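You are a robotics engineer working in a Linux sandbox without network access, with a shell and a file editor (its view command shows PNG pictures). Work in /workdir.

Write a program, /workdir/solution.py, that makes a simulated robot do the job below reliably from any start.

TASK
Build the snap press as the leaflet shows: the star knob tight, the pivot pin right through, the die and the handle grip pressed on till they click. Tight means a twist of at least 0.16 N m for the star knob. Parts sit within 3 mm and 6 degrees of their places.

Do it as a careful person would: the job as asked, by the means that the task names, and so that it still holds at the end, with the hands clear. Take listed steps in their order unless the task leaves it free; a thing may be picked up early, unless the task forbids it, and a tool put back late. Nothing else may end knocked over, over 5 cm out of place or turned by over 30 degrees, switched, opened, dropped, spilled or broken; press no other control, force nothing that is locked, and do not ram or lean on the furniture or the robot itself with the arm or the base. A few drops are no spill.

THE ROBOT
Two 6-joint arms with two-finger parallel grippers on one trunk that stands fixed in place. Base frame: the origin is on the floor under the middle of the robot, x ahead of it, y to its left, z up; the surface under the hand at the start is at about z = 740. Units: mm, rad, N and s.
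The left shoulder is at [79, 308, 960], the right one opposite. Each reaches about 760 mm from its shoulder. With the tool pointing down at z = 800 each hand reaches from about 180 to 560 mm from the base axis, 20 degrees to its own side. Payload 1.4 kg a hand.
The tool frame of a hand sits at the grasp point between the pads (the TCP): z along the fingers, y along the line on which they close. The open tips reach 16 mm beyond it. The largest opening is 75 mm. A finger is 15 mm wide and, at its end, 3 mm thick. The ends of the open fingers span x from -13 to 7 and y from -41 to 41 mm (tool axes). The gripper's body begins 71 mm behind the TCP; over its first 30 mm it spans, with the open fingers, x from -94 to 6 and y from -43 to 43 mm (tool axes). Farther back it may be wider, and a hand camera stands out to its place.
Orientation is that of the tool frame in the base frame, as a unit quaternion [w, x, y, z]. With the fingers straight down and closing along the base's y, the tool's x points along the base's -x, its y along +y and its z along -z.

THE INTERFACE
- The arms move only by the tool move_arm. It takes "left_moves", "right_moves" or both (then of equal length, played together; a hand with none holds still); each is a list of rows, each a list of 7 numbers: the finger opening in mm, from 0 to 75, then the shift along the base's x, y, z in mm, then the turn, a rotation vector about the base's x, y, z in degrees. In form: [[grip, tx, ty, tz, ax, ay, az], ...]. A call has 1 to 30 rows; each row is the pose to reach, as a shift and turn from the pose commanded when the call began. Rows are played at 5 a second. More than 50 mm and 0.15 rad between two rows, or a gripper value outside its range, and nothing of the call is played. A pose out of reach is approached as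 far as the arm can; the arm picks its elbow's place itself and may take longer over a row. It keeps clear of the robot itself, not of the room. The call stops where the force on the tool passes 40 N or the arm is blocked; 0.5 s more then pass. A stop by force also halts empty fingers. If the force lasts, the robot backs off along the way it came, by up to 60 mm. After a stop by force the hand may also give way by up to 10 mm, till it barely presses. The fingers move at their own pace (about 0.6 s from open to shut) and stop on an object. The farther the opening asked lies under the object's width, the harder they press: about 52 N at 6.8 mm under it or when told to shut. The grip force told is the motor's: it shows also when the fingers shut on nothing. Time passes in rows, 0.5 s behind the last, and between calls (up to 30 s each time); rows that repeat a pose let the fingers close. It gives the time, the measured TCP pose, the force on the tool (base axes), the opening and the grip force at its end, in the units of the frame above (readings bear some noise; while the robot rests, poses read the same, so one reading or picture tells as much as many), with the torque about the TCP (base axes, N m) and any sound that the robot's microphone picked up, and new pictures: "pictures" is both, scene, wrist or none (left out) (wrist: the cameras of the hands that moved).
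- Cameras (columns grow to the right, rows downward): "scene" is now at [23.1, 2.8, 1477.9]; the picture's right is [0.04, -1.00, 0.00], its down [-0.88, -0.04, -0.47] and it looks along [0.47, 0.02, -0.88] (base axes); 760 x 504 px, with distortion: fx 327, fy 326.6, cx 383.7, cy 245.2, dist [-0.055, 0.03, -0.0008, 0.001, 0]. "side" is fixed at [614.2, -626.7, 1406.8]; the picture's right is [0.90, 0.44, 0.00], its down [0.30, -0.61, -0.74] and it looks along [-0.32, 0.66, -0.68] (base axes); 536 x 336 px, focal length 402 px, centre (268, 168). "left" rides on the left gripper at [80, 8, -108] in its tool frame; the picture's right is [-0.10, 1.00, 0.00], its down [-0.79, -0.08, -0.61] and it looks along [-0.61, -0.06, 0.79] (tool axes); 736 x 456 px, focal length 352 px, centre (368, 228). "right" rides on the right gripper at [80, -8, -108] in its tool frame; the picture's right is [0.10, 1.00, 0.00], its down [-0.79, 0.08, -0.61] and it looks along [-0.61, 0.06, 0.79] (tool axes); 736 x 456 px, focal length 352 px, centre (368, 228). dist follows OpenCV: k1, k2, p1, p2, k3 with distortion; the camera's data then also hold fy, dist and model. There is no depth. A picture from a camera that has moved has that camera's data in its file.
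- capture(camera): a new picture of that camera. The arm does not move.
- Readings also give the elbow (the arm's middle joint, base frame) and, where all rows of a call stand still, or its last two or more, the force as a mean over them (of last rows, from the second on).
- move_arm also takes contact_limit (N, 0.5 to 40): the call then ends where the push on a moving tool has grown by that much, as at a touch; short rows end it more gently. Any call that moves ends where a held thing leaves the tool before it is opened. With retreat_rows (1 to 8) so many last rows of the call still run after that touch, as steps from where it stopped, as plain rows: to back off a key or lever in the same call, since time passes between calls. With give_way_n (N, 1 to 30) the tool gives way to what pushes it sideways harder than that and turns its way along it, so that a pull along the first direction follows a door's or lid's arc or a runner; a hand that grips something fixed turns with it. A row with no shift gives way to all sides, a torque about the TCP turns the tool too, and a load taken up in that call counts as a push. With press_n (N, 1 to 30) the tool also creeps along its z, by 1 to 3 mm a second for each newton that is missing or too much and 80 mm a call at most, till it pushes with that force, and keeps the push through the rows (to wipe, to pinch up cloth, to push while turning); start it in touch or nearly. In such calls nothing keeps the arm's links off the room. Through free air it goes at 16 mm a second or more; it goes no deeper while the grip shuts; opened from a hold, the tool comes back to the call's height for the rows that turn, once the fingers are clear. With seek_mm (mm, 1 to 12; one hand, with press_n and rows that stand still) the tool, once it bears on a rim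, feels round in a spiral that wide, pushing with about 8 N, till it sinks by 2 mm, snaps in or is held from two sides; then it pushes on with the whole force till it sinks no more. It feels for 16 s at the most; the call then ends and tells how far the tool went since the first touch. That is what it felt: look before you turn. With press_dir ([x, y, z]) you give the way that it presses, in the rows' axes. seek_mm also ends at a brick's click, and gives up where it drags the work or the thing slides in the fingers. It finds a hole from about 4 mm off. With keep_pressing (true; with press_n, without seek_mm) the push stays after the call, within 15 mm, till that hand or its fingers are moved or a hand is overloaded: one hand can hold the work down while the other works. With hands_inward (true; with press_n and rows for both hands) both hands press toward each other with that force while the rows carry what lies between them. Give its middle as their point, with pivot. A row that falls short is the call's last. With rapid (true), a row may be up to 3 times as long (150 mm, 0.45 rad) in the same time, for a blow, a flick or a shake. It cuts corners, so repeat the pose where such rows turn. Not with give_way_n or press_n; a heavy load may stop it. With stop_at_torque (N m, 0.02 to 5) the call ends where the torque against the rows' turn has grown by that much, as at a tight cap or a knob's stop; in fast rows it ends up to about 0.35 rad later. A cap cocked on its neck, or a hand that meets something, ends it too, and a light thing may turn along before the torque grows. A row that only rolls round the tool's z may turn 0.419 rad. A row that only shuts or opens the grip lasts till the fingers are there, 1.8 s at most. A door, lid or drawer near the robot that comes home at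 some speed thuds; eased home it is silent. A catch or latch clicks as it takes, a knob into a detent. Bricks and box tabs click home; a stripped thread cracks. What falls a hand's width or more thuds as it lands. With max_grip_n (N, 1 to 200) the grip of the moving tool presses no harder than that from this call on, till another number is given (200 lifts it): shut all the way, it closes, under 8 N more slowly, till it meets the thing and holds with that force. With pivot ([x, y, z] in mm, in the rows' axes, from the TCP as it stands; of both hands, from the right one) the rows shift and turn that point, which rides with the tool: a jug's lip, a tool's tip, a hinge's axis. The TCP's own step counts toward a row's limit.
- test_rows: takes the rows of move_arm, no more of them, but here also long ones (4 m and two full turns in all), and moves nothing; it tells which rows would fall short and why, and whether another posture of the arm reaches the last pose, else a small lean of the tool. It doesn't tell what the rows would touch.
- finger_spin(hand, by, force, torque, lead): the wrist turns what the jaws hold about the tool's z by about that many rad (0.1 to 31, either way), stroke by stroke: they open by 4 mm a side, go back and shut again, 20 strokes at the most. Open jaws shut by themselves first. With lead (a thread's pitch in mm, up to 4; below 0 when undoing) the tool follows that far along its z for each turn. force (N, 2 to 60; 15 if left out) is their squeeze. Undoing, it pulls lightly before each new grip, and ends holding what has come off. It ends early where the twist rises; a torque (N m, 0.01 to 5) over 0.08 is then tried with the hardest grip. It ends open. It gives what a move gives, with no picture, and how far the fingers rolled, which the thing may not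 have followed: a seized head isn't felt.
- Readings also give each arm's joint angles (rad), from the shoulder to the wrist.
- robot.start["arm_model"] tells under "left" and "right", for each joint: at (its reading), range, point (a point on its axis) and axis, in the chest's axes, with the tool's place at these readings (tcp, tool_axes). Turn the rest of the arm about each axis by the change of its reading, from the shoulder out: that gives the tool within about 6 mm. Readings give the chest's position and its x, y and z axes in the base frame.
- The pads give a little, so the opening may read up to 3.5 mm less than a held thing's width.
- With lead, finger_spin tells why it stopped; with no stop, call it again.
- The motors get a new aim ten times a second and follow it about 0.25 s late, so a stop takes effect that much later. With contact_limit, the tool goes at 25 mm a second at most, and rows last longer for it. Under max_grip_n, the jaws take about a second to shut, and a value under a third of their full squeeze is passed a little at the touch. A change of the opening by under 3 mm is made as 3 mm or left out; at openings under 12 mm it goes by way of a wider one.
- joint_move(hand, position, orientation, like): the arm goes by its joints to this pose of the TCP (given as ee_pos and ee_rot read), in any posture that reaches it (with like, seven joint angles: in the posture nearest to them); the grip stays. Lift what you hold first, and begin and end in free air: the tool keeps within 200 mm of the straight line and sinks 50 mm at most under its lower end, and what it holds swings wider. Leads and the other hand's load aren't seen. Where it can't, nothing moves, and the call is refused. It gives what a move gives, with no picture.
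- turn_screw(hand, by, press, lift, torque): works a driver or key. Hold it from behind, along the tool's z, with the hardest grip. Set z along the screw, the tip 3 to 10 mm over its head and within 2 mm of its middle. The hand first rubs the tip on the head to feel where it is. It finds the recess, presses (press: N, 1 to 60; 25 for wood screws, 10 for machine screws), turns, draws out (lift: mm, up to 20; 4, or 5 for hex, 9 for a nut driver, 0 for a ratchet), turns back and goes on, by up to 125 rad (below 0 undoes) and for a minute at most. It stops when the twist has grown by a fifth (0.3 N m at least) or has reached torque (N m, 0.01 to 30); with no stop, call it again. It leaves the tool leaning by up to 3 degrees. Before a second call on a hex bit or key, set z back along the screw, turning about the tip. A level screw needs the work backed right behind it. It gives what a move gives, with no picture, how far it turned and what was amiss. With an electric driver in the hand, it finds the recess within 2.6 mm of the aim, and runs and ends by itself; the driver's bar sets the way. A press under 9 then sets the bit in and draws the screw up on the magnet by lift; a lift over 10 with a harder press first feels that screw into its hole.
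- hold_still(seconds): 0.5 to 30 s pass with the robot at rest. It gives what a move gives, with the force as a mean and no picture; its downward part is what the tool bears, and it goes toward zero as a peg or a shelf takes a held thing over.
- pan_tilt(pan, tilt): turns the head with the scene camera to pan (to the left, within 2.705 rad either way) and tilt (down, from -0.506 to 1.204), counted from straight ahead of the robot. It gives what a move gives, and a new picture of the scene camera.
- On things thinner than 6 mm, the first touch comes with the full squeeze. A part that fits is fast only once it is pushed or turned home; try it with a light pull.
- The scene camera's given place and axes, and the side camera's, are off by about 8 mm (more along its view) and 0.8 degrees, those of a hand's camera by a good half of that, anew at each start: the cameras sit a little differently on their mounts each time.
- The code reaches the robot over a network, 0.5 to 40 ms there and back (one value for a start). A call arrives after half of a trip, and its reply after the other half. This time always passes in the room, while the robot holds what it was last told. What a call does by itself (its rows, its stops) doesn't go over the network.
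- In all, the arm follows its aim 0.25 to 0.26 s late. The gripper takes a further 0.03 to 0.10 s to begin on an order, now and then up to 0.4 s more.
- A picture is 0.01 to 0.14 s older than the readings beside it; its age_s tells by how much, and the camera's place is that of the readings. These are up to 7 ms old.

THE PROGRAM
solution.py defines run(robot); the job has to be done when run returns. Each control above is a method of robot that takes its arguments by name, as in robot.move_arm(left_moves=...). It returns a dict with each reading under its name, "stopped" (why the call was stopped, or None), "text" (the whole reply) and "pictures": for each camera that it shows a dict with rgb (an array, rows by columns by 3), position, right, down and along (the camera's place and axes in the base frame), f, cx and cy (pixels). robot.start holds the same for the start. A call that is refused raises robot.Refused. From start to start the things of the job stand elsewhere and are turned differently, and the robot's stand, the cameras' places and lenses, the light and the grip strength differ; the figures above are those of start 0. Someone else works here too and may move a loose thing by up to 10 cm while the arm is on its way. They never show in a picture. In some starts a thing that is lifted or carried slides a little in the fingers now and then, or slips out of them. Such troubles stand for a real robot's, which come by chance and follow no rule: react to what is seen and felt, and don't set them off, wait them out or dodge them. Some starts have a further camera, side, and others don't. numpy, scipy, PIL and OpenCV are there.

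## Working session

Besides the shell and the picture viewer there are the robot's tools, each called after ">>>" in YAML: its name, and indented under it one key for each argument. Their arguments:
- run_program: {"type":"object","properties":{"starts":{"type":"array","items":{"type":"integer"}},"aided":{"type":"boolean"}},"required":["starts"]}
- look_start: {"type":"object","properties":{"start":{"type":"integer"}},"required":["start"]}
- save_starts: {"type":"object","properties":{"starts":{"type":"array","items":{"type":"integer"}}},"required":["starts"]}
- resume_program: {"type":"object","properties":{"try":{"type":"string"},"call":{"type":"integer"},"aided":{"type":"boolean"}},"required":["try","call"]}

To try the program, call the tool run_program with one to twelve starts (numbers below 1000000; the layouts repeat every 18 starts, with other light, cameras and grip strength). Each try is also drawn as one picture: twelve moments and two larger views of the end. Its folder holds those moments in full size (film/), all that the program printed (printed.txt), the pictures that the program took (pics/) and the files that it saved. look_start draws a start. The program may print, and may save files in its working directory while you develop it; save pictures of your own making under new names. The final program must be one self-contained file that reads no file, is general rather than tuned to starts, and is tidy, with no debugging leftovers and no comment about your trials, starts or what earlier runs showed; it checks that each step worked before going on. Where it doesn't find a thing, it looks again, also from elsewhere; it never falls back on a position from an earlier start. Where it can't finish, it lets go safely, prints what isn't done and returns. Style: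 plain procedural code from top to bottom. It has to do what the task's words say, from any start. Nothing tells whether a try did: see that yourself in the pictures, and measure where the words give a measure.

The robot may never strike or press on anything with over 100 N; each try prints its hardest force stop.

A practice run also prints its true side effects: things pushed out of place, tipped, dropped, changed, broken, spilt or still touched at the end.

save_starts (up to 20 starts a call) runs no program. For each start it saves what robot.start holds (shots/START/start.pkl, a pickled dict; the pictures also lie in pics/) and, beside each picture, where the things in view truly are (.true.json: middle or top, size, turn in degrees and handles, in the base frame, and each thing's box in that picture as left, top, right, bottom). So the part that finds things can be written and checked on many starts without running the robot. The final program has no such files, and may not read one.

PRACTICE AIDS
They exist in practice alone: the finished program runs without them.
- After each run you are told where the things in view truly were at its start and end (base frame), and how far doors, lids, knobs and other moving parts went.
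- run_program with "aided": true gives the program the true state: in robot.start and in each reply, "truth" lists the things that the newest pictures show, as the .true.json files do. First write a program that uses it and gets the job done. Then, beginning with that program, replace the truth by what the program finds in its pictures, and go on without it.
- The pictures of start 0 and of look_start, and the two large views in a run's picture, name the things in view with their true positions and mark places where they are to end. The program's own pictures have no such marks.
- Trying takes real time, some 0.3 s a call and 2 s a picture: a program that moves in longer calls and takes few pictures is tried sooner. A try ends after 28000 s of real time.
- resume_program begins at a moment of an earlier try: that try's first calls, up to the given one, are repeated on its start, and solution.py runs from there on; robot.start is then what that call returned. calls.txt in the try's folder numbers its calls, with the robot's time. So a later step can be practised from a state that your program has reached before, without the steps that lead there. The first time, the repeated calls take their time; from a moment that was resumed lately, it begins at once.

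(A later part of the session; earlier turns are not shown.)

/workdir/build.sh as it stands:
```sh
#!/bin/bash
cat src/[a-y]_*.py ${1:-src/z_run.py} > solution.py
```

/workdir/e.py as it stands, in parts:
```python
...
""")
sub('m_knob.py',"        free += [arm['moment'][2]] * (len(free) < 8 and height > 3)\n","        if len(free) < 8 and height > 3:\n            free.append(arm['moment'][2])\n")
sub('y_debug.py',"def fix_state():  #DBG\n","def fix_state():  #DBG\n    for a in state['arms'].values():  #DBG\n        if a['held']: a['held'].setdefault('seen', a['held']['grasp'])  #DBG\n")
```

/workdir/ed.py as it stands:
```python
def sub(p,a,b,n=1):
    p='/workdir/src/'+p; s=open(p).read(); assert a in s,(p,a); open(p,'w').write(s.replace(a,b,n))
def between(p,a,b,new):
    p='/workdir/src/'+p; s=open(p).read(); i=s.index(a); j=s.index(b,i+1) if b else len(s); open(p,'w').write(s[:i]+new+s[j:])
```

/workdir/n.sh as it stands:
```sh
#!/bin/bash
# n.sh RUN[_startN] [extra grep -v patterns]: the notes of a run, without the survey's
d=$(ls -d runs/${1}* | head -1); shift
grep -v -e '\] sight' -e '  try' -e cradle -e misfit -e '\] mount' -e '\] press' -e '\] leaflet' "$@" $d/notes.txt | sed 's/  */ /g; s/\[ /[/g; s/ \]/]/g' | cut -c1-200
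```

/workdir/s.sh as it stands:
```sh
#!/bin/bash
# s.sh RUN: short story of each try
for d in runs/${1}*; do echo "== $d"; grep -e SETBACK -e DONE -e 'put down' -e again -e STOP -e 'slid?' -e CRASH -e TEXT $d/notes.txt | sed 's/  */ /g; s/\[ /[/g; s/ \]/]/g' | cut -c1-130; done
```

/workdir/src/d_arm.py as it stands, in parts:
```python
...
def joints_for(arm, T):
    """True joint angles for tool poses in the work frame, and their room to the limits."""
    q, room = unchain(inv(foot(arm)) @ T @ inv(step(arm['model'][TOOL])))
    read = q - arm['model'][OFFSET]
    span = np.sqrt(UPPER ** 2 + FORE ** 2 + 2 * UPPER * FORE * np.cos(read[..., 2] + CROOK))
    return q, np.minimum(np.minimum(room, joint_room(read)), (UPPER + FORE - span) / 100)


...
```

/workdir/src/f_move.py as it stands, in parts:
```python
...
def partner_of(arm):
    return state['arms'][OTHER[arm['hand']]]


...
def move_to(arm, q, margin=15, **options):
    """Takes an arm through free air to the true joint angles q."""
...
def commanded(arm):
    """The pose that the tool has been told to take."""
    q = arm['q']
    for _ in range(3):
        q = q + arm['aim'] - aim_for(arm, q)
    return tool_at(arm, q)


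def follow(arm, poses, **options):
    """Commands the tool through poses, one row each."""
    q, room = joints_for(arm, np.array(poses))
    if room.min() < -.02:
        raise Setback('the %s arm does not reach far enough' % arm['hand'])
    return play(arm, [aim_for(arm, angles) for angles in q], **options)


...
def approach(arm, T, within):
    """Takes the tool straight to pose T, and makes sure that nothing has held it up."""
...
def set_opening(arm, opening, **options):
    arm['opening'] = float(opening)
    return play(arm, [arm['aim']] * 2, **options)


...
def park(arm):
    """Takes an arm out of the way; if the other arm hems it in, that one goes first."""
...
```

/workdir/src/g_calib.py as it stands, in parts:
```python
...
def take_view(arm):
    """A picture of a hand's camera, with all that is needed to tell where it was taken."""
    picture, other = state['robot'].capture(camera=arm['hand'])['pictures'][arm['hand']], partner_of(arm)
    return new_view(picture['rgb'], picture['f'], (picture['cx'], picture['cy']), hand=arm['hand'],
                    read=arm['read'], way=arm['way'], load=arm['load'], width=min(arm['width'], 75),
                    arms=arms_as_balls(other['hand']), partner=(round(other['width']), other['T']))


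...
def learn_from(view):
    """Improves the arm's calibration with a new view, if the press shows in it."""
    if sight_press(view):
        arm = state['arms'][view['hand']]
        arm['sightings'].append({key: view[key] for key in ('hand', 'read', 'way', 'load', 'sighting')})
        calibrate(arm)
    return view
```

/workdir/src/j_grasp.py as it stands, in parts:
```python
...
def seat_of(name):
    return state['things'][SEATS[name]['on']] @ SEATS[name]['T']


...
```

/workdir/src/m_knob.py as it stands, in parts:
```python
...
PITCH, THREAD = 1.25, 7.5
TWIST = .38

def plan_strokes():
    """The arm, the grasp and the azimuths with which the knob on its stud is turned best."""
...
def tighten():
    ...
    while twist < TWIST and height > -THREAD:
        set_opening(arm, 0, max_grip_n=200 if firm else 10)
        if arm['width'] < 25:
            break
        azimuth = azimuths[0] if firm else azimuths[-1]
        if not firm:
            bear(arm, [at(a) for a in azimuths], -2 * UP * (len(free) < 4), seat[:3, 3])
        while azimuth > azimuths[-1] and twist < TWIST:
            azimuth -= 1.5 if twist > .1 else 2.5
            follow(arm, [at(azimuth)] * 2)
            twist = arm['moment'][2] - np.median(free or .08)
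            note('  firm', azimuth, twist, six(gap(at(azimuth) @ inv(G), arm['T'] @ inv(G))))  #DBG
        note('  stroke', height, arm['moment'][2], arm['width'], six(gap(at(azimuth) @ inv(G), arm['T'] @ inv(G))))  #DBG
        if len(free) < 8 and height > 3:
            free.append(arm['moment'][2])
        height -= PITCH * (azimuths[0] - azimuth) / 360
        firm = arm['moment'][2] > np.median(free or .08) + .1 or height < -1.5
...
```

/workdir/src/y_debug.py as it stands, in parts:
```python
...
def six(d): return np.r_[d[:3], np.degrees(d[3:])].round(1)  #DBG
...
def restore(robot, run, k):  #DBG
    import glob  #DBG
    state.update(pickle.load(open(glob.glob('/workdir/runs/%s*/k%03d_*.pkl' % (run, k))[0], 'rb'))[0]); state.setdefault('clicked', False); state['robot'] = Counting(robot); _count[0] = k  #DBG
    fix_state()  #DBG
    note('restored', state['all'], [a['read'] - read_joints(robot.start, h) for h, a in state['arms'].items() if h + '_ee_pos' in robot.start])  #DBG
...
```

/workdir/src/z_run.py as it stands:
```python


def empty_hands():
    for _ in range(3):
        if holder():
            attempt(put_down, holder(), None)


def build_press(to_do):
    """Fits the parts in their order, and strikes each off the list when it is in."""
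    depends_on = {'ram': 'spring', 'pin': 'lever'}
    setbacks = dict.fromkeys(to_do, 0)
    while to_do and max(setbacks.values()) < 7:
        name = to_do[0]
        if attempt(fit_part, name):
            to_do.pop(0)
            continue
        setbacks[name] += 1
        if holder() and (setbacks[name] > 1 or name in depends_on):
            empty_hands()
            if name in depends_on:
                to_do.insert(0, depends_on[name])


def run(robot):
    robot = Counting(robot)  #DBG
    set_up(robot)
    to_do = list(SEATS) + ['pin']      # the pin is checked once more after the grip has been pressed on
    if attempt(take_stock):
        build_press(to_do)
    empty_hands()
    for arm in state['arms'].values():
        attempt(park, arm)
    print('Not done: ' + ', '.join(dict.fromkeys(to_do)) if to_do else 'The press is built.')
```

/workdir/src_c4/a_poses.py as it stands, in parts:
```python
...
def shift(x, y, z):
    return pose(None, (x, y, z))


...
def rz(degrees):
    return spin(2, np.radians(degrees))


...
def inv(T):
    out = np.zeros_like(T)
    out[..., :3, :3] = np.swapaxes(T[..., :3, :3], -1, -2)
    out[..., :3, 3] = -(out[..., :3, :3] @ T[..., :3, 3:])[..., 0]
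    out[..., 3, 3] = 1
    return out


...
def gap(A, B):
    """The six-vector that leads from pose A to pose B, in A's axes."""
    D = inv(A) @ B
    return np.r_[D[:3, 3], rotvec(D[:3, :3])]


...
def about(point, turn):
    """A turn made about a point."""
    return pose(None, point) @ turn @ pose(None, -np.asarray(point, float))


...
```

>>> run_program:
  starts: [43,58,59,64]

```text
start 43: the program ran to its end; ended at 1459 s after 1183 calls; force stops 0; side effects: none; picture: runs/033_start43/film.png
truly, at the start (base frame, mm): press head middle [563.0, -268.0, 792.0], turned -53.0 degrees; return spring middle [358.0, 97.0, 759.0], turned 57.0 degrees; press ram middle [385.0, 177.0, 794.0], turned -143.0 degrees; press lever middle [430.0, -187.0, 769.0], turned 72.0 degrees; pivot pin middle [350.0, -230.0, 767.0], turned -90.0 degrees; lower die middle [278.0, 357.0, 752.0], turned -162.0 degrees; star knob middle [277.0, -205.0, 751.0], turned -124.0 degrees; handle grip middle [435.0, 270.0, 766.0], turned 178.0 degrees; snap press work board middle [435.0, 50.0, 759.0], turned -90.0 degrees; snap press base middle [485.0, 52.0, 814.0], turned -90.0 degrees
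truly, at the end (base frame, mm): press head middle [486.0, 38.0, 877.0], turned -91.0 degrees; return spring middle [487.0, 89.0, 874.0], turned 14.0 degrees; press ram middle [487.0, 89.0, 849.0], turned -132.0 degrees; press lever middle [487.0, 104.0, 906.0], turned 92.0 degrees; pivot pin middle [482.0, 51.0, 907.0], turned -87.0 degrees; lower die middle [486.0, 89.0, 779.0], turned -31.0 degrees; star knob middle [486.0, -11.0, 876.0], turned 100.0 degrees; handle grip middle [489.0, 176.0, 905.0], turned 178.0 degrees; coiled strap middle [361.0, 631.0, 749.0], turned 90.0 degrees; folded orange pouch middle [460.0, 615.0, 749.0], turned -96.0 degrees
truly, parts that move: pink mailer right inner wall turns from 90 (shut) to 0 (open) degrees: 0 at the start, 0 to 0 on the way, 0 at the end; pink mailer right wall top turns from 90 (shut) to 0 (open) degrees: 0 at the start, 0 to 0 on the way, 0 at the end
Setback: the lever does not go in
The press is built.

start 58: the program ran to its end; ended at 1327 s after 989 calls; force stops 0; side effects: none; picture: runs/033_start58/film.png
truly, at the start (base frame, mm): press head middle [572.0, -143.0, 792.0], turned -99.0 degrees; return spring middle [303.0, 2.0, 759.0], turned -112.0 degrees; press ram middle [519.0, 298.0, 794.0], turned -19.0 degrees; press lever middle [430.0, -237.0, 769.0], turned 71.0 degrees; pivot pin middle [350.0, -280.0, 767.0], turned -90.0 degrees; lower die middle [362.0, 314.0, 761.0], turned -107.0 degrees; star knob middle [381.0, -223.0, 760.0], turned -46.0 degrees; handle grip middle [435.0, 220.0, 766.0], turned 177.0 degrees; snap press base middle [485.0, 3.0, 814.0], turned -90.0 degrees; snap press work board middle [435.0, 0.0, 759.0], turned -90.0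 degrees
truly, at the end (base frame, mm): press head middle [486.0, -11.0, 877.0], turned -91.0 degrees; return spring middle [488.0, 40.0, 873.0], turned -67.0 degrees; press ram middle [488.0, 40.0, 849.0], turned -94.0 degrees; press lever middle [486.0, 55.0, 906.0], turned 92.0 degrees; pivot pin middle [482.0, 2.0, 906.0], turned -89.0 degrees; lower die middle [485.0, 40.0, 779.0], turned -115.0 degrees; star knob middle [485.0, -60.0, 876.0], turned 11.0 degrees; handle grip middle [486.0, 127.0, 904.0], turned 180.0 degrees; coiled strap middle [360.0, 581.0, 749.0], turned 90.0 degrees; folded orange pouch middle [460.0, 565.0, 749.0], turned -96.0 degrees; pink mailer right inner wall middle [410.0, 707.0, 741.0], turned to 0.0 degrees (shut 90.0, open 0.0); pink mailer right wall top middle [410.0, 740.0, 741.0], turned to 0.0 degrees (shut 90.0, open 0.0); pink mailer right front ear middle [324.0, 783.0, 741.0], turned to -0.0 degrees (shut 90.0, open 0.0)
truly, parts that move: pink mailer right inner wall turns from 90 (shut) to 0 (open) degrees: 0 at the start, 0 to 0 on the way, 0 at the end; pink mailer right front ear turns from 90 (shut) to 0 (open) degrees: -0 at the start, -0 to -0 on the way, -0 at the end; pink mailer right wall top turns from 90 (shut) to 0 (open) degrees: 0 at the start, 0 to 0 on the way, 0 at the end; pink mailer right outer wall turns from 90 (shut) to 0 (open) degrees: -0 at the start, -0 to -0 on the way, -0 at the end
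The press is built.

start 59: the program ran to its end; ended at 895 s after 497 calls; force stops 0; side effects: none; picture: runs/033_start59/film.png
truly, at the start (base frame, mm): press head middle [346.0, 83.0, 792.0], turned -108.0 degrees; return spring middle [555.0, 380.0, 759.0], turned 64.0 degrees; press ram middle [611.0, 138.0, 794.0], turned 148.0 degrees; press lever middle [480.0, -137.0, 769.0], turned 81.0 degrees; pivot pin middle [400.0, -180.0, 767.0], turned -90.0 degrees; lower die middle [416.0, 412.0, 761.0], turned -5.0 degrees; star knob middle [363.0, -97.0, 760.0], turned 48.0 degrees; handle grip middle [485.0, 320.0, 766.0], turned 177.0 degrees; snap press work board middle [485.0, 100.0, 759.0], turned -90.0 degrees; snap press base middle [535.0, 103.0, 814.0], turned -90.0 degrees
truly, at the end (base frame, mm): press head middle [346.0, 83.0, 792.0], turned -108.0 degrees; return spring middle [555.0, 380.0, 759.0], turned 64.0 degrees; press ram middle [611.0, 138.0, 794.0], turned 148.0 degrees; press lever middle [480.0, -137.0, 769.0], turned 81.0 degrees; pivot pin middle [400.0, -180.0, 767.0], turned -90.0 degrees; lower die middle [444.0, 393.0, 760.0], turned 56.0 degrees; star knob middle [363.0, -97.0, 760.0], turned 48.0 degrees; handle grip middle [485.0, 320.0, 766.0], turned 177.0 degrees; coiled strap middle [410.0, 681.0, 749.0], turned 90.0 degrees
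truly, parts that move: pink mailer right inner wall turns from 90 (shut) to 0 (open) degrees: 0 at the start, 0 to 0 on the way, 0 at the end; pink mailer right wall top turns from 90 (shut) to 0 (open) degrees: 0 at the start, 0 to 0 on the way, 0 at the end; pink mailer right outer wall turns from 90 (shut) to 0 (open) degrees: -0 at the start, -0 to -0 on the way, -0 at the end; pink mailer right front ear turns from 90 (shut) to 0 (open) degrees: -0 at the start, -0 to -0 on the way, -0 at the end; pink mailer right back ear turns from 90 (shut) to 0 (open) degrees: 0 at the start, 0 to 0 on the way, 0 at the end; pink mailer right lid wing turns from 90 (shut) to 0 (open) degrees: 0 at the start, 0 to 0 on the way, 0 at the end
Setback: the die is not where it was
Setback: the die was not found
Setback: the die was not found
Setback: the die was not found
Setback: the die was not found
Setback: the die was not found
Setback: the die was not found
Not done: die, head, knob, spring, ram, lever, pin, grip

start 64: the program ran to its end; ended at 1851 s after 1054 calls; force stops 0; side effects: none; picture: runs/033_start64/film.png
truly, at the start (base frame, mm): press head middle [554.0, -107.0, 792.0], turned -108.0 degrees; return spring middle [280.0, 238.0, 750.0], turned -90.0 degrees; press ram middle [332.0, 213.0, 794.0], turned 153.0 degrees; press lever middle [430.0, -87.0, 769.0], turned 74.0 degrees; pivot pin middle [350.0, -130.0, 767.0], turned -90.0 degrees; lower die middle [361.0, 457.0, 761.0], turned 100.0 degrees; star knob middle [324.0, -78.0, 760.0], turned -86.0 degrees; handle grip middle [435.0, 370.0, 766.0], turned 177.0 degrees; snap press work board middle [435.0, 150.0, 759.0], turned -90.0 degrees; snap press base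 middle [485.0, 152.0, 814.0], turned -90.0 degrees
truly, at the end (base frame, mm): press head middle [486.0, 139.0, 877.0], turned -90.0 degrees; return spring middle [281.0, 237.0, 750.0], turned -90.0 degrees; press ram middle [332.0, 213.0, 794.0], turned 153.0 degrees; press lever middle [430.0, -87.0, 769.0], turned 76.0 degrees; pivot pin middle [350.0, -130.0, 767.0], turned -90.0 degrees; lower die middle [485.0, 190.0, 779.0], turned 176.0 degrees; star knob middle [485.0, 90.0, 876.0], turned 10.0 degrees; handle grip middle [435.0, 370.0, 766.0], turned 177.0 degrees; coiled strap middle [361.0, 731.0, 749.0], turned 90.0 degrees; folded orange pouch middle [460.0, 715.0, 749.0], turned -96.0 degrees
truly, parts that move: pink mailer right inner wall turns from 90 (shut) to 0 (open) degrees: 0 at the start, 0 to 0 on the way, 0 at the end; pink mailer right wall top turns from 90 (shut) to 0 (open) degrees: 0 at the start, 0 to 0 on the way, 0 at the end; pink mailer right front ear turns from 90 (shut) to 0 (open) degrees: -0 at the start, -0 to -0 on the way, -0 at the end; pink mailer right back ear turns from 90 (shut) to 0 (open) degrees: 0 at the start, 0 to 0 on the way, 0 at the end; pink mailer right outer wall turns from 90 (shut) to 0 (open) degrees: -0 at the start, -0 to -0 on the way, -0 at the end
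Setback: the fingers missed the spring
Setback: the spring was not found
Setback: the spring was not found
Setback: the spring was not found
Setback: the spring was not found
Setback: the spring was not found
Setback: the spring was not found
Not done: spring, ram, lever, pin, grip
```

```bash
cd /workdir; ./s.sh 033
```

```text
== runs/033_start43
[90 49] slid? 0.61 0.64 [-1. -0.1 0.8 0.1 1.6 0.]
[113 50] TEXT ['heard: snap'] {}
[120 51] DONE die k023@178 [-0.4 -0.2 -0.3 0.9 1.5 0.] True
[169 56] DONE head k038@245 [0.1 -0.5 0.5 -1.5 0.1 -0.3] False
[514 66] DONE knob k054@613 [-0.6 -0.1 0.3 0.6 0.7 -0.] False
[618 77] DONE spring k087@757 [-0.2 -0.8 -0.9 -0.3 -0.1 0.] False
[667 82] DONE ram k102@824 [-0.8 0.7 0.6 1.1 0.6 -0.] False
[686 84] slid? 0.43 0.63 [2.4 0. -1.2 0.3 5.8 0.2]
[752 95] SETBACK the lever does not go in k134@949
[779 100] DONE lever k145@990 [-0.8 -1.1 -0.2 -1. 0.1 -0.8] False
[794 102] slid? 0.59 0.59 [0.4 -0. -0.2 -0. -0. -0.4]
[845 108] DONE pin k161@1079 [0.4 0.4 0.8 0. -0.4 -0.] False
[913 112] TEXT ['heard: snap'] {}
[921 113] DONE grip k174@1172 [-5.6 3.7 -2.9 -1. -2.4 0.] True
[925 114] DONE pin k176@1180 [-0.9 -0.5 0.9 -1.8 1.6 0.] True
== runs/033_start58
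[82 45] TEXT ['heard: snap'] {}
[89 47] DONE die k015@137 [0.2 0.8 0.1 3.2 -1.4 0.] True
[103 50] slid? 0.38 0.38 [0.4 0.1 -1.8 0.1 -0.8 0.1]
[104 51] slid? 0.38 0.38 [0.7 0.1 -1.4 0.1 -0.3 0.1]
[109 52] slid? 0.39 0.39 [0.8 0.1 -1.3 0.1 -0.2 0.1]
[113 53] slid? 0.39 0.39 [0.8 0.1 -1.4 0.1 -0.4 0.1]
[119 54] slid? 0.38 0.38 [0.9 0.1 -1.3 0.1 -0.3 0.1]
[119 55] slid? 0.38 0.38 [0.9 0.1 -1.4 0.1 -0.3 0.1]
[138 58] slid? 0.37 0.37 [0.9 0.1 -1.5 0. -0.1 0.1]
[141 58] DONE head k030@207 [-0.3 -0.6 0.3 -1.2 -0.2 -0.4] False
[416 71] DONE knob k056@517 [0.1 -0.4 0.9 0. -1.1 -0.] False
[498 92] DONE spring k077@625 [-0.2 -0.3 -1.4 -0.6 1.4 0.] False
[542 98] DONE ram k094@689 [1.9 1.6 0.2 1.2 -0.2 0.] False
[556 100] slid? 0.56 0.64 [1.4 0.4 -2.1 -0.2 2.1 -0.5]
[588 103] DONE lever k109@753 [-0.3 -0.5 -0.5 -0.3 0. -1.6] False
[604 106] slid? 0.53 0.57 [1.3 -0.1 -1.6 0. 0.4 -0.1]
[652 111] DONE pin k123@838 [2.8 -1.1 0.3 -1.6 -1.5 -0.] False
[754 119] TEXT ['heard: snap'] {}
[764 119] DONE grip k146@979 [-0.8 1.1 0.3 -1. -3.2 0.] True
[768 121] DONE pin k148@987 [-1.1 -0.3 0.9 -1.4 1.9 0.] True
== runs/033_start59
[21 10] TEXT ['right hand out of reach, approached as far as the arm can: row 14 (row 14: joint 4 at its end (1 is at the shoulder
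[21 10] STOP right None ['right hand out of reach, approached as far as the arm can: row 14 (row 14: joint 4 at its end (1 is at t
[36 41] SETBACK the die is not where it was k003@64
[44 41] again die k004@77 None None
[53 43] again die k005@93 None None
[77 47] again die k006@137 None None
[77 47] SETBACK the die was not found k007@137
[84 48] again die k008@149 None None
[93 50] again die k009@165 None None
[117 54] again die k010@209 None None
[117 54] SETBACK the die was not found k011@209
[124 55] again die k012@221 None None
[133 57] again die k013@237 None None
[157 62] again die k014@281 None None
[157 62] SETBACK the die was not found k015@281
[164 63] again die k016@293 None None
[173 65] again die k017@309 None None
[197 71] again die k018@353 None None
[197 71] SETBACK the die was not found k019@353
[204 72] again die k020@365 None None
[213 75] again die k021@381 None None
[237 80] again die k022@425 None None
[237 80] SETBACK the die was not found k023@425
[244 82] again die k024@437 None None
[253 85] again die k025@453 None None
[277 92] again die k026@497 None None
[277 92] SETBACK the die was not found k027@497
== runs/033_start64
[85 41] TEXT ['heard: snap'] {}
[92 43] DONE die k017@142 [-0.4 0.6 0. 2.4 1.7 -0.] True
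[104 45] slid? 0.44 0.45 [-2.6 -0.2 -1.9 0. -2.2 -0.4]
[144 49] DONE head k032@212 [0.2 -1. 0.9 -1.3 -0.1 0.2] False
[344 57] DONE knob k048@435 [-1. -0.3 0.3 -0.1 0.7 0.] False
[361 59] SETBACK the fingers missed the spring k050@453
[376 61] again spring k051@478 None None
[394 64] again spring k052@510 None None
[418 68] again spring k053@554 None None
[418 68] SETBACK the spring was not found k054@554
[432 70] again spring k055@578 None None
[450 73] again spring k056@610 None None
[474 79] again spring k057@654 None None
[474 79] SETBACK the spring was not found k058@654
[488 81] again spring k059@678 None None
[506 85] again spring k060@710 None None
[530 91] again spring k061@754 None None
[530 91] SETBACK the spring was not found k062@754
[544 94] again spring k063@778 None None
[562 99] again spring k064@810 None None
[586 105] again spring k065@854 None None
[586 105] SETBACK the spring was not found k066@854
[600 109] again spring k067@878 None None
[618 114] again spring k068@910 None None
[642 122] again spring k069@954 None None
[642 122] SETBACK the spring was not found k070@954
[656 127] again spring k071@978 None None
[674 134] again spring k072@1010 None None
[698 144] again spring k073@1054 None None
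[698 144] SETBACK the spring was not found k074@1054
```

View /workdir/runs/033_start58/film.png

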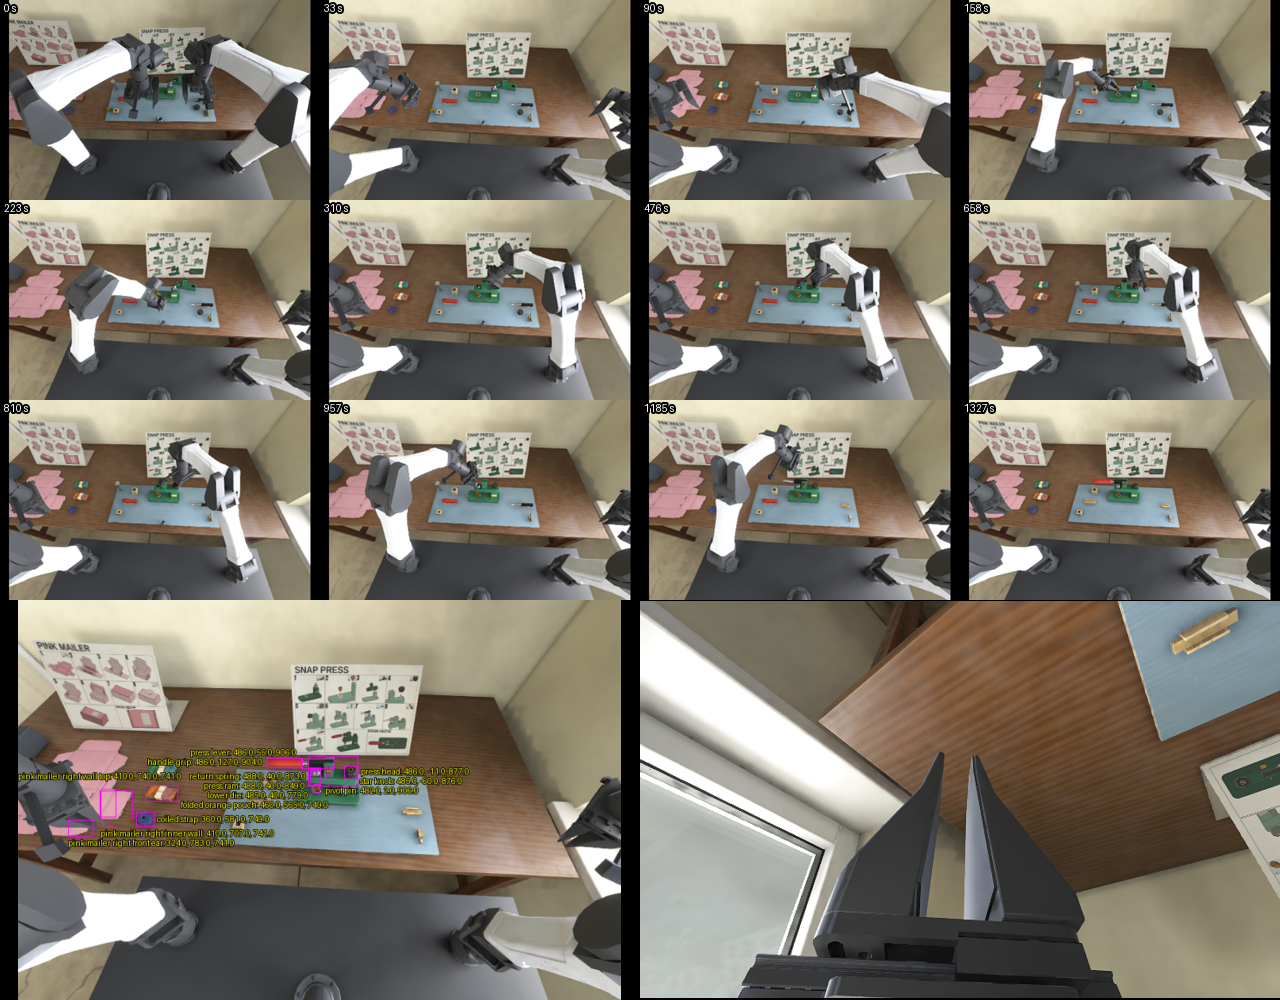

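```bash
cd /workdir && grep -e stroke -e firm -e 'measure knob' runs/033_start58/notes.txt | sed 's/  */ /g; s/\[ /[/g; s/ \]/]/g' | cut -c1-150 | tail -48; ./n.sh 033_start64 | grep -A6 'DONE knob'; grep 'found spring' runs/033_start64/notes.txt
```

```text
[196 65] measure knob k043@278 0.64 [122, 65] [0.66 0.65] by [-0.6 1.1 0.3 0.2 0. 0.2] seat [-1.5 -1.3 14.9 0. 0.2 0.] sd [0.54 0.26 0.31]
[197 65] measure knob k045@281 0.65 [122, 75] [0.67 0.65] by [1.2 0.5 -1.6 0.3 -0.9 -0.1] seat [1.2 -0.1 21.6 0.2 -2.3 0.] sd [0.55 0.25 0.31]
[200 65] measure knob k047@286 0.67 [122, 84] [0.67 0.71] by [0.4 -1.4 -1. -0.2 0.1 -0.2] seat [0.3 -1.9 23.3 -0.2 0.1 0.] sd [0.56 0.25 0.32]
[205 65] measure knob k049@293 0.67 [121, 86] [0.66 0.72] by [0.1 0.7 0.6 0.3 -0. 0.1] seat [0.7 0.7 27. 0.3 -0.3 0.] sd [0.57 0.26 0.31]
[207 67] measure knob k051@299 0.65 [121, 89, 36] [0.67 0.69 0.59] by [0.3 -0.1 0.1 -0.2 0.3 -0.1] seat [1.2 0.7 27. 0.2 -0. 0.] sd [0.39 0.25 0.28]
[218 67] measure knob k053@312 0.61 [125, 31] [0.65 0.54] by [-0.1 -0.8 0.7 0. 1. 0.2] seat [-0.2 -0.1 8.2 0. 1. -0.] sd [0.48 0.35 0.53]
[221 67] measure knob k054@317 0.56 [56, 108] [0.51 0.61] by [-0.5 0.7 -0.2 0.2 -1. -1.9] seat [-0.1 -0.1 8.6 0.2 -0.1 0.] sd [0.53 0.57 0.72]
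[221 68] strokes right [15.36 -54.64] 10.0
[227 68] stroke 7.5 0.06 33.3 [-0.8 0.2 3.1 0.2 -0.1 0.5]
[232 68] stroke 7.26 0.08 32.1 [-1.3 -0.2 0.2 -0. 0. 0.4]
[237 68] stroke 7.01 0.05 33.5 [-0.2 -0.1 0.6 0.1 0. 0.3]
[242 68] stroke 6.77 0.08 31.2 [-0.6 0.4 -0.7 0.2 -0. 0.7]
[247 68] stroke 6.53 0.04 33.5 [-0.3 0.6 0.7 0.3 -0.1 0.8]
[252 68] stroke 6.28 0.06 31.2 [-1. 0.2 -0.6 0.1 -0.1 0.8]
[257 68] stroke 6.04 0.09 33.5 [-1.2 0.2 -1. 0.2 -0. 0.5]
[262 68] stroke 5.8 0.1 31.2 [-0.9 0.5 0.5 0.2 -0.1 0.7]
[267 68] stroke 5.56 0.05 33.5 [-0.5 0.4 -0.9 -0. 0.1 0.8]
[272 68] stroke 5.31 0.08 31.5 [-0.6 0.4 2. 0.3 -0.2 0.5]
[277 68] stroke 5.07 0.09 33.5 [-0.6 0.4 1.4 0.2 0.2 0.7]
[282 68] stroke 4.83 0.03 31.6 [-1. 0.5 0.5 0.1 0.2 0.8]
[287 68] stroke 4.58 0.1 33.3 [-0.7 0. -0.1 -0.1 0.1 0.7]
[292 68] stroke 4.34 0.05 32.1 [-0.6 0.1 0.2 -0.1 0.1 0.8]
[297 68] stroke 4.1 0.08 33.3 [-0.4 0.4 1.3 0. 0.1 0.6]
[302 68] stroke 3.85 0.13 32.1 [-1.4 0.3 0.5 0.2 -0.2 0.7]
[307 69] stroke 3.61 0.07 33.0 [-0.4 -0.2 -1.1 -0.3 0. 0.4]
[312 69] stroke 3.37 0.05 32.8 [0.3 0.6 0.9 0.3 -0.2 0.6]
[317 69] stroke 3.13 0.1 32.9 [0. -0.1 0.2 -0.1 0. 0.6]
[322 69] stroke 2.88 0.05 32.9 [0.7 0.6 1.6 0.2 0.1 0.6]
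[327 69] stroke 2.64 0.07 32.8 [0.3 0.2 -0.2 -0.1 -0.2 0.6]
[332 69] stroke 2.4 0.07 33.2 [-0.1 0.6 1.7 0. 0.2 0.7]
[337 69] stroke 2.15 0.1 32.2 [-0.8 0.3 -0.2 0. -0.1 0.8]
[342 69] stroke 1.91 0.07 33.3 [-0.7 0.2 1.3 -0. 0. 0.6]
[347 69] stroke 1.67 0.05 31.2 [-0.2 0.4 1.2 -0.1 -0.1 0.7]
[352 69] stroke 1.42 0.08 33.5 [-0.1 0.2 1.5 -0.1 -0.2 0.8]
[357 69] stroke 1.18 0.1 31.2 [0.1 0.1 1.1 -0.1 0.2 0.8]
[362 69] stroke 0.94 0.02 33.5 [0. 0.3 2.3 -0. 0.2 0.9]
[367 69] stroke 0.69 0.02 31.4 [0.2 0.4 3.9 0.2 -0. 1.]
[372 69] stroke 0.45 0.05 33.5 [0.4 -0.1 0.8 -0.2 0.3 0.6]
[377 69] stroke 0.21 0.04 31.4 [-0.6 0.2 0.8 0.1 0.1 0.8]
[382 69] stroke -0.03 0.05 31.6 [1.2 -0. 0.4 -0.1 0.1 0.7]
[387 69] stroke -0.28 0.03 31.8 [0.5 0.2 1.7 -0. -0. 0.9]
[392 69] stroke -0.52 0.06 31.8 [-4.6 0.1 4.2 0.1 0.7 1.1]
[397 69] stroke -0.76 0.03 31.8 [2.3 0.5 1.6 0.1 -0.4 0.9]
[402 69] stroke -1.01 0.18 31.2 [9.9 0.8 1.6 0.1 -1.5 0.5]
[407 70] firm 12.86 0.21 [3.9 -0.8 4.8 0.9 -0.6 1.8]
[408 70] firm 11.36 0.38 [3.7 -0.6 4. 0.7 -0.4 3.4]
[408 70] stroke -1.25 0.45 33.0 [3.7 -0.6 4. 0.7 -0.4 3.4]
[416 71] measure knob k055@517 0.55 [62, 136] [0.59 0.55] by [0.1 -0.4 0.9 -0.1 -1.1 -8.] seat [0.1 -0.4 0.9 -0.2 -1.1 -0.] sd [0.63 0.48 0.64]
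[344 57] DONE knob k048@435 [-1. -0.3 0.3 -0.1 0.7 0.] False
[344 59] plan spring left direct score 0.71 start 1.0 goal 0.94 sure 0.76 w 28.0 lean 15.51 best [1. 0.] [1. 0.]
[347 59] last look spring k049@439 0.58 48 [-0.07 -0.26 -0.16]
[359 59] at grasp [1.4 -3.9 -3.4 0.7 0.6 -0.3] [-2.14 9.41 27.4] 34.4
[361 59] SETBACK the fingers missed the spring k050@453
[376 61] again spring k051@478 None None
[394 64] again spring k052@510 None None
[32 30] found spring 0.66 [-204.66   88.43    0.93]
```

```bash
cd /workdir && ls runs/033_start58 | grep -v '^k' ; grep -n 'DONE knob' runs/033_start*/notes.txt | cut -c1-100; cat > body.py <<'E'


def run(robot):
    restore(robot, '033_start58', 56)
    seat, (arm, G, azimuths) = seat_of('knob'), plan_strokes()
    def at(a): return seat @ rz(a) @ G
    def true():
        r = robot.capture(camera=arm['hand'])
        for t in r.get('truth', []):
            if 'knob' in t['name']: return t
    park(partner_of(arm)); set_opening(arm, 46)
    move_to(arm, joints_for(arm, at(azimuths[0]) @ shift(0, 0, -45))[0])
    learn_from(take_view(arm)); print(true())
    approach(arm, at(azimuths[0]), 1)
    set_opening(arm, 0, max_grip_n=200)
    base = commanded(arm)
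    for k in range(0, 16):
        follow(arm, [about(seat[:3, 3], rz(-1.5 * k)) @ base] * 2)
        t = true()
        print(k, round(arm['moment'][2], 2), six(gap(at(azimuths[0]) @ inv(G), arm['T'] @ inv(G)))[[0, 1, 5]], t and (t['yaw'], t['centre'][2]), round(arm['width'], 1))
        if arm['moment'][2] > .8: break
E
./build.sh body.py
```

```text
calls.txt
film
film.png
notes.txt
pics
printed.txt
solution.py
trace.pkl
runs/033_start43/notes.txt:396:[514 66] DONE knob k054@613 [-0.6 -0.1  0.3  0.6  0.7 -0. ] False
runs/033_start58/notes.txt:395:[416 71] DONE knob k056@517 [ 0.1 -0.4  0.9  0.  -1.1 -0. ] False
runs/033_start64/notes.txt:330:[344 57] DONE knob k048@435 [-1.  -0.3  0.3 -0.1  0.7  0. ] False
```

>>> resume_program:
  try: "033_start58"
  call: 517
  aided: true

```text
start 58: the program ran to its end; ended at 855 s after 20 calls; force stops 0; side effects: press knob is still touched; picture: runs/034_start58/film.png
truly, at the start (base frame, mm): press head middle [572.0, -143.0, 792.0], turned -99.0 degrees; return spring middle [303.0, 2.0, 759.0], turned -112.0 degrees; press ram middle [519.0, 298.0, 794.0], turned -19.0 degrees; press lever middle [430.0, -237.0, 769.0], turned 71.0 degrees; pivot pin middle [350.0, -280.0, 767.0], turned -90.0 degrees; lower die middle [362.0, 314.0, 761.0], turned -107.0 degrees; star knob middle [381.0, -223.0, 760.0], turned -46.0 degrees; handle grip middle [435.0, 220.0, 766.0], turned 177.0 degrees; snap press base middle [485.0, 3.0, 814.0], turned -90.0 degrees; snap press work board middle [435.0, 0.0, 759.0], turned -90.0 degrees
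truly, at the end (base frame, mm): press head middle [485.0, -11.0, 877.0], turned -90.0 degrees; return spring middle [303.0, 2.0, 759.0], turned -112.0 degrees; press ram middle [519.0, 298.0, 794.0], turned -19.0 degrees; press lever middle [430.0, -237.0, 769.0], turned 71.0 degrees; pivot pin middle [350.0, -280.0, 767.0], turned -90.0 degrees; lower die middle [485.0, 40.0, 779.0], turned -115.0 degrees; star knob middle [485.0, -60.0, 876.0], turned 10.0 degrees; handle grip middle [435.0, 220.0, 766.0], turned 177.0 degrees; snap press base middle [485.0, 3.0, 814.0], turned -90.0 degrees; snap press work board middle [435.0, 0.0, 759.0], turned -90.0 degrees; snap press leaflet middle [760.0, -74.0, 873.0], turned -87.0 degrees; coiled strap middle [360.0, 581.0, 749.0], turned 90.0 degrees; folded orange pouch middle [460.0, 565.0, 749.0], turned -96.0 degrees; pink mailer right inner wall middle [410.0, 707.0, 741.0], turned to 0.0 degrees (shut 90.0, open 0.0); pink mailer right wall top middle [410.0, 740.0, 741.0], turned to 0.0 degrees (shut 90.0, open 0.0); pink mailer right front ear middle [324.0, 783.0, 741.0], turned to -0.0 degrees (shut 90.0, open 0.0)
truly, parts that move: pink mailer right inner wall turns from 90 (shut) to 0 (open) degrees: 0 at the start, 0 to 0 on the way, 0 at the end; pink mailer right front ear turns from 90 (shut) to 0 (open) degrees: -0 at the start, -0 to -0 on the way, -0 at the end; pink mailer right outer wall turns from 90 (shut) to 0 (open) degrees: -0 at the start, -0 to -0 on the way, -0 at the end; pink mailer right wall top turns from 90 (shut) to 0 (open) degrees: 0 at the start, 0 to 0 on the way, 0 at the end
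{'name': 'star knob', 'centre': [485.0, -60.0, 876.0], 'size': [34.0, 34.0, 23.0], 'yaw': 11.0, 'tilt': 0, 'foot_top_z': [864.0, 887.0]}
0 0.01 [ 1.1 -0.2 -0.2] (11.0, 876.0) 32.9
1 0.22 [ 1.  -0.4 -0.4] (11.0, 876.0) 32.9
2 0.4 [ 1.2 -0.6 -0.4] (11.0, 876.0) 32.9
3 0.58 [ 1.  -0.7 -0.6] (11.0, 876.0) 32.9
4 0.75 [ 1.  -0.7 -0.8] (10.0, 876.0) 32.9
5 1.03 [ 0.9 -0.7 -1. ] (10.0, 876.0) 32.9
```

```bash
cd /workdir && sed -i 's/rz(-1.5 \* k)/rz(.6 * k)/; s/if arm\[.moment.\]\[2\] > .8: break/if k > 3 and t and abs(t["yaw"] - 11) > 4: break/; s/range(0, 16)/range(0, 22)/; s/at(azimuths\[0\])/at(azimuths[6])/g' body.py && ./build.sh body.py
```

```text
(no output)
```

>>> resume_program:
  try: "033_start58"
  call: 517
  aided: true

```text
start 58: the program ran to its end; ended at 864 s after 34 calls; force stops 0; side effects: press knob is still touched; picture: runs/035_start58/film.png
truly, at the start (base frame, mm): press head middle [572.0, -143.0, 792.0], turned -99.0 degrees; return spring middle [303.0, 2.0, 759.0], turned -112.0 degrees; press ram middle [519.0, 298.0, 794.0], turned -19.0 degrees; press lever middle [430.0, -237.0, 769.0], turned 71.0 degrees; pivot pin middle [350.0, -280.0, 767.0], turned -90.0 degrees; lower die middle [362.0, 314.0, 761.0], turned -107.0 degrees; star knob middle [381.0, -223.0, 760.0], turned -46.0 degrees; handle grip middle [435.0, 220.0, 766.0], turned 177.0 degrees; snap press base middle [485.0, 3.0, 814.0], turned -90.0 degrees; snap press work board middle [435.0, 0.0, 759.0], turned -90.0 degrees
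truly, at the end (base frame, mm): press head middle [485.0, -11.0, 877.0], turned -90.0 degrees; return spring middle [303.0, 2.0, 759.0], turned -112.0 degrees; press ram middle [519.0, 298.0, 794.0], turned -19.0 degrees; press lever middle [430.0, -237.0, 769.0], turned 74.0 degrees; pivot pin middle [350.0, -280.0, 767.0], turned -90.0 degrees; lower die middle [485.0, 40.0, 779.0], turned -115.0 degrees; star knob middle [485.0, -60.0, 876.0], turned 16.0 degrees; handle grip middle [435.0, 220.0, 766.0], turned 177.0 degrees; snap press base middle [485.0, 3.0, 814.0], turned -90.0 degrees; snap press work board middle [435.0, 0.0, 759.0], turned -90.0 degrees; snap press leaflet middle [760.0, -74.0, 873.0], turned -87.0 degrees; coiled strap middle [360.0, 581.0, 749.0], turned 90.0 degrees; folded orange pouch middle [460.0, 565.0, 749.0], turned -96.0 degrees; pink mailer right inner wall middle [410.0, 707.0, 741.0], turned to 0.0 degrees (shut 90.0, open 0.0); pink mailer right wall top middle [410.0, 740.0, 741.0], turned to 0.0 degrees (shut 90.0, open 0.0); pink mailer right front ear middle [324.0, 783.0, 741.0], turned to -0.0 degrees (shut 90.0, open 0.0)
truly, parts that move: pink mailer right inner wall turns from 90 (shut) to 0 (open) degrees: 0 at the start, 0 to 0 on the way, 0 at the end; pink mailer right wall top turns from 90 (shut) to 0 (open) degrees: 0 at the start, 0 to 0 on the way, 0 at the end; pink mailer right front ear turns from 90 (shut) to 0 (open) degrees: -0 at the start, -0 to -0 on the way, -0 at the end
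{'name': 'star knob', 'centre': [485.0, -60.0, 876.0], 'size': [34.0, 34.0, 23.0], 'yaw': 11.0, 'tilt': 0, 'foot_top_z': [864.0, 887.0]}
0 0.1 [ 0.5  0.2 -0.1] (11.0, 876.0) 30.9
1 0.03 [0.7 0.1 0.1] (11.0, 876.0) 30.9
2 0.0 [0.3 0.1 0.5] (11.0, 876.0) 30.9
3 -0.07 [0.5 0.  0.5] (11.0, 876.0) 30.9
4 -0.18 [0.6 0.1 0.8] (11.0, 876.0) 30.9
5 -0.21 [0.5 0.1 1. ] (11.0, 876.0) 30.9
6 -0.09 [0.4 0.  2.4] (12.0, 876.0) 30.9
7 -0.07 [0.6 0.2 3.3] (13.0, 876.0) 30.9
8 -0.1 [ 0.6 -0.2  4.2] (14.0, 876.0) 30.8
9 -0.05 [ 0.4 -0.1  4.5] (14.0, 876.0) 30.8
10 -0.07 [ 0.6 -0.1  5. ] (15.0, 876.0) 30.8
11 -0.06 [ 0.6 -0.2  6. ] (16.0, 876.0) 30.8
```

```bash
cd /workdir && python3 - <<'E'
from ed import *
sub('m_knob.py','TWIST = .38','TWIST = .5')
sub('m_knob.py','azimuth -= 1.5 if twist > .1 else 2.5','azimuth -= 1 if twist > .1 else 2.5')
E
cat tr.py vk.py | head -50; python3 tr.py 033_start64 346 361; python3 vk.py 033_start64 49 spring
```

```text
import sys
exec(open('dev.py').read())
d=glob.glob('runs/%s*'%sys.argv[1])[0]; a,b=int(sys.argv[2]),int(sys.argv[3])
f=open(d+'/trace.pkl','rb')
while 1:
    try: c,h,aim,read,F,M,w,gf,t=pickle.load(f)
    except EOFError: break
    if a<=c<=b:
        A=shift(60,300*SIDE[h],960)@chain(aim)[6]; R=shift(60,300*SIDE[h],960)@chain(read)[6]
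        print(c,h[0],'t',t,'aim',A[:3,3].round(1),'read-aim',(R[:3,3]-A[:3,3]).round(1),'dq',((read-aim)*1000).round(0),'F',np.array(F),'w',w)
"""vk.py RUN k008,k009 [name] : draws kept views with the part's outline"""
from dev import *
import sys
d=sorted(glob.glob('runs/'+sys.argv[1]+'*'))[0]; ims=[]
plain='-p' in sys.argv; full='-f' in sys.argv
for k in sys.argv[2].split(','):
    f=glob.glob(f'{d}/k{int(k):03d}_*.pkl')[0]; data=pickle.load(open(f,'rb')); state.clear(); state.update(data[0])
    views=[fat(v) for v in data[1]]; name=sys.argv[3]
    T=data[3] if len(data)>3 else state['things'][name]
    for v in views:
        if '-1' in sys.argv and v is not views[0]: continue
        p=world_shot(v,name)
        if len(data)>3:
            import dev; dev.note=lambda *a:None
            p0=anchored(world_shot(v,'press',slack=camera_doubt(v)*2),MODELS['base'],np.eye(4)); p=world_shot(v,name,camera=inv(p0['look']))
        c=project(v,apply(p['look'],middle_of(name,T))); r=max(60,1.6*norm(MODELS[name]['V']-MODELS[name]['middle']).max()*v['f']/norm(apply(p['look'],middle_of(name,T))))
        box=None if full else (max(c[0]-r,0),max(c[1]-r,0),max(c[0]+r,60),max(c[1]+r,60))
        im=draw(v,[] if plain else [(MODELS[name],p['look']@T)],k=1 if full else 4,box=box,occ=p['others'])
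        if im.size: ims.append(lab(im if full else sized(im,420,420),f'{k} {v["hand"]}'))
mont(ims,2 if full else 4,'v/a.png')
346 l t 733.7 aim [436.2 146.5 907.2] read-aim [-0.  -1.4 -0.6] dq [ -2.   9. -11.  10.  -1.   1.] F [ 0.7 -0.6 -0.7] w 44.5
347 l t 737.3 aim [283.7 250.7 800.5] read-aim [0.9 0.1 1.8] dq [-4. -6. -5.  8.  5.  0.] F [-0.1  0.8  1.5] w 44.5
348 l t 738.5 aim [280.2 244.  776.7] read-aim [1.4 1.8 1.4] dq [ 3. -6. -4.  6.  6. -3.] F [0.1 0.2 2.2] w 44.5
349 l t 739.3 aim [279.4 242.  776.8] read-aim [ 0.5  0.9 -0.1] dq [ 0.  1. -3.  3.  5. -3.] F [ 2.3  1.8 -0.8] w 44.5
350 l t 740.2 aim [278.6 238.1 761.8] read-aim [1.4 0.2 2.6] dq [ -3.  -7. -10.  19.   5.  -0.] F [-0.4 -0.4  0.1] w 44.5
351 l t 741.0 aim [277.8 238.7 759.6] read-aim [ 2.6 -0.3  3.6] dq [ -6. -11. -11.  19.   6.   2.] F [2.9 1.9 2.2] w 44.5
352 l t 741.7 aim [276.8 239.3 758.5] read-aim [ 3.  -0.3  4.5] dq [ -4. -14. -12.  21.   3.   2.] F [-0.9  0.8  4.2] w 44.5
353 l t 742.4 aim [275.7 238.6 752.4] read-aim [ 4.5 -0.5 10.2] dq [ -0. -35. -15.  42.  -5.   0.] F [ 1.   3.7 10.3] w 44.2
354 l t 743.1 aim [274.6 238.8 747.9] read-aim [ 5.4 -0.1 13.9] dq [ 14. -46. -15.  52. -23.  -9.] F [-1.1  6.2 12.4] w 44.2
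355 l t 743.9 aim [273.6 238.9 744. ] read-aim [ 6.5 -0.5 17.6] dq [ 21. -53. -22.  70. -36. -15.] F [-2.8  7.3 18.4] w 44.0
356 l t 744.6 aim [272.9 239.  740.3] read-aim [ 7.3 -0.7 20.8] dq [ 29. -60. -27.  86. -49. -19.] F [-2.9  9.4 22.9] w 44.0
357 l t 745.3 aim [272.2 239.2 737. ] read-aim [ 8.  -0.8 23.9] dq [ 36. -70. -29.  97. -59. -25.] F [-1.4 10.4 25.6] w 44.0
358 l t 746.0 aim [271.3 239.2 733.8] read-aim [ 9.  -1.3 27. ] dq [ 39. -79. -34. 112. -66. -25.] F [-2.  11.3 29.7] w 44.0
359 l t 751.7 aim [271.3 239.2 733.8] read-aim [11.6 -3.2 26.7] dq [ 34. -77. -35. 101. -72. -18.] F [-2.2  9.4 27.4] w 34.4
360 l t 752.9 aim [271.3 239.2 733.8] read-aim [ 8.2 -2.5 27.2] dq [ 32. -79. -37. 119. -63. -17.] F [-1.8 10.9 27.5] w 43.1
361 l t 755.0 aim [284.2 252.3 810.4] read-aim [-0.6 -1.3 -0.8] dq [-7.  5. -2.  2.  2.  5.] F [ 0.2 -0.4 -1. ] w 43.4
```

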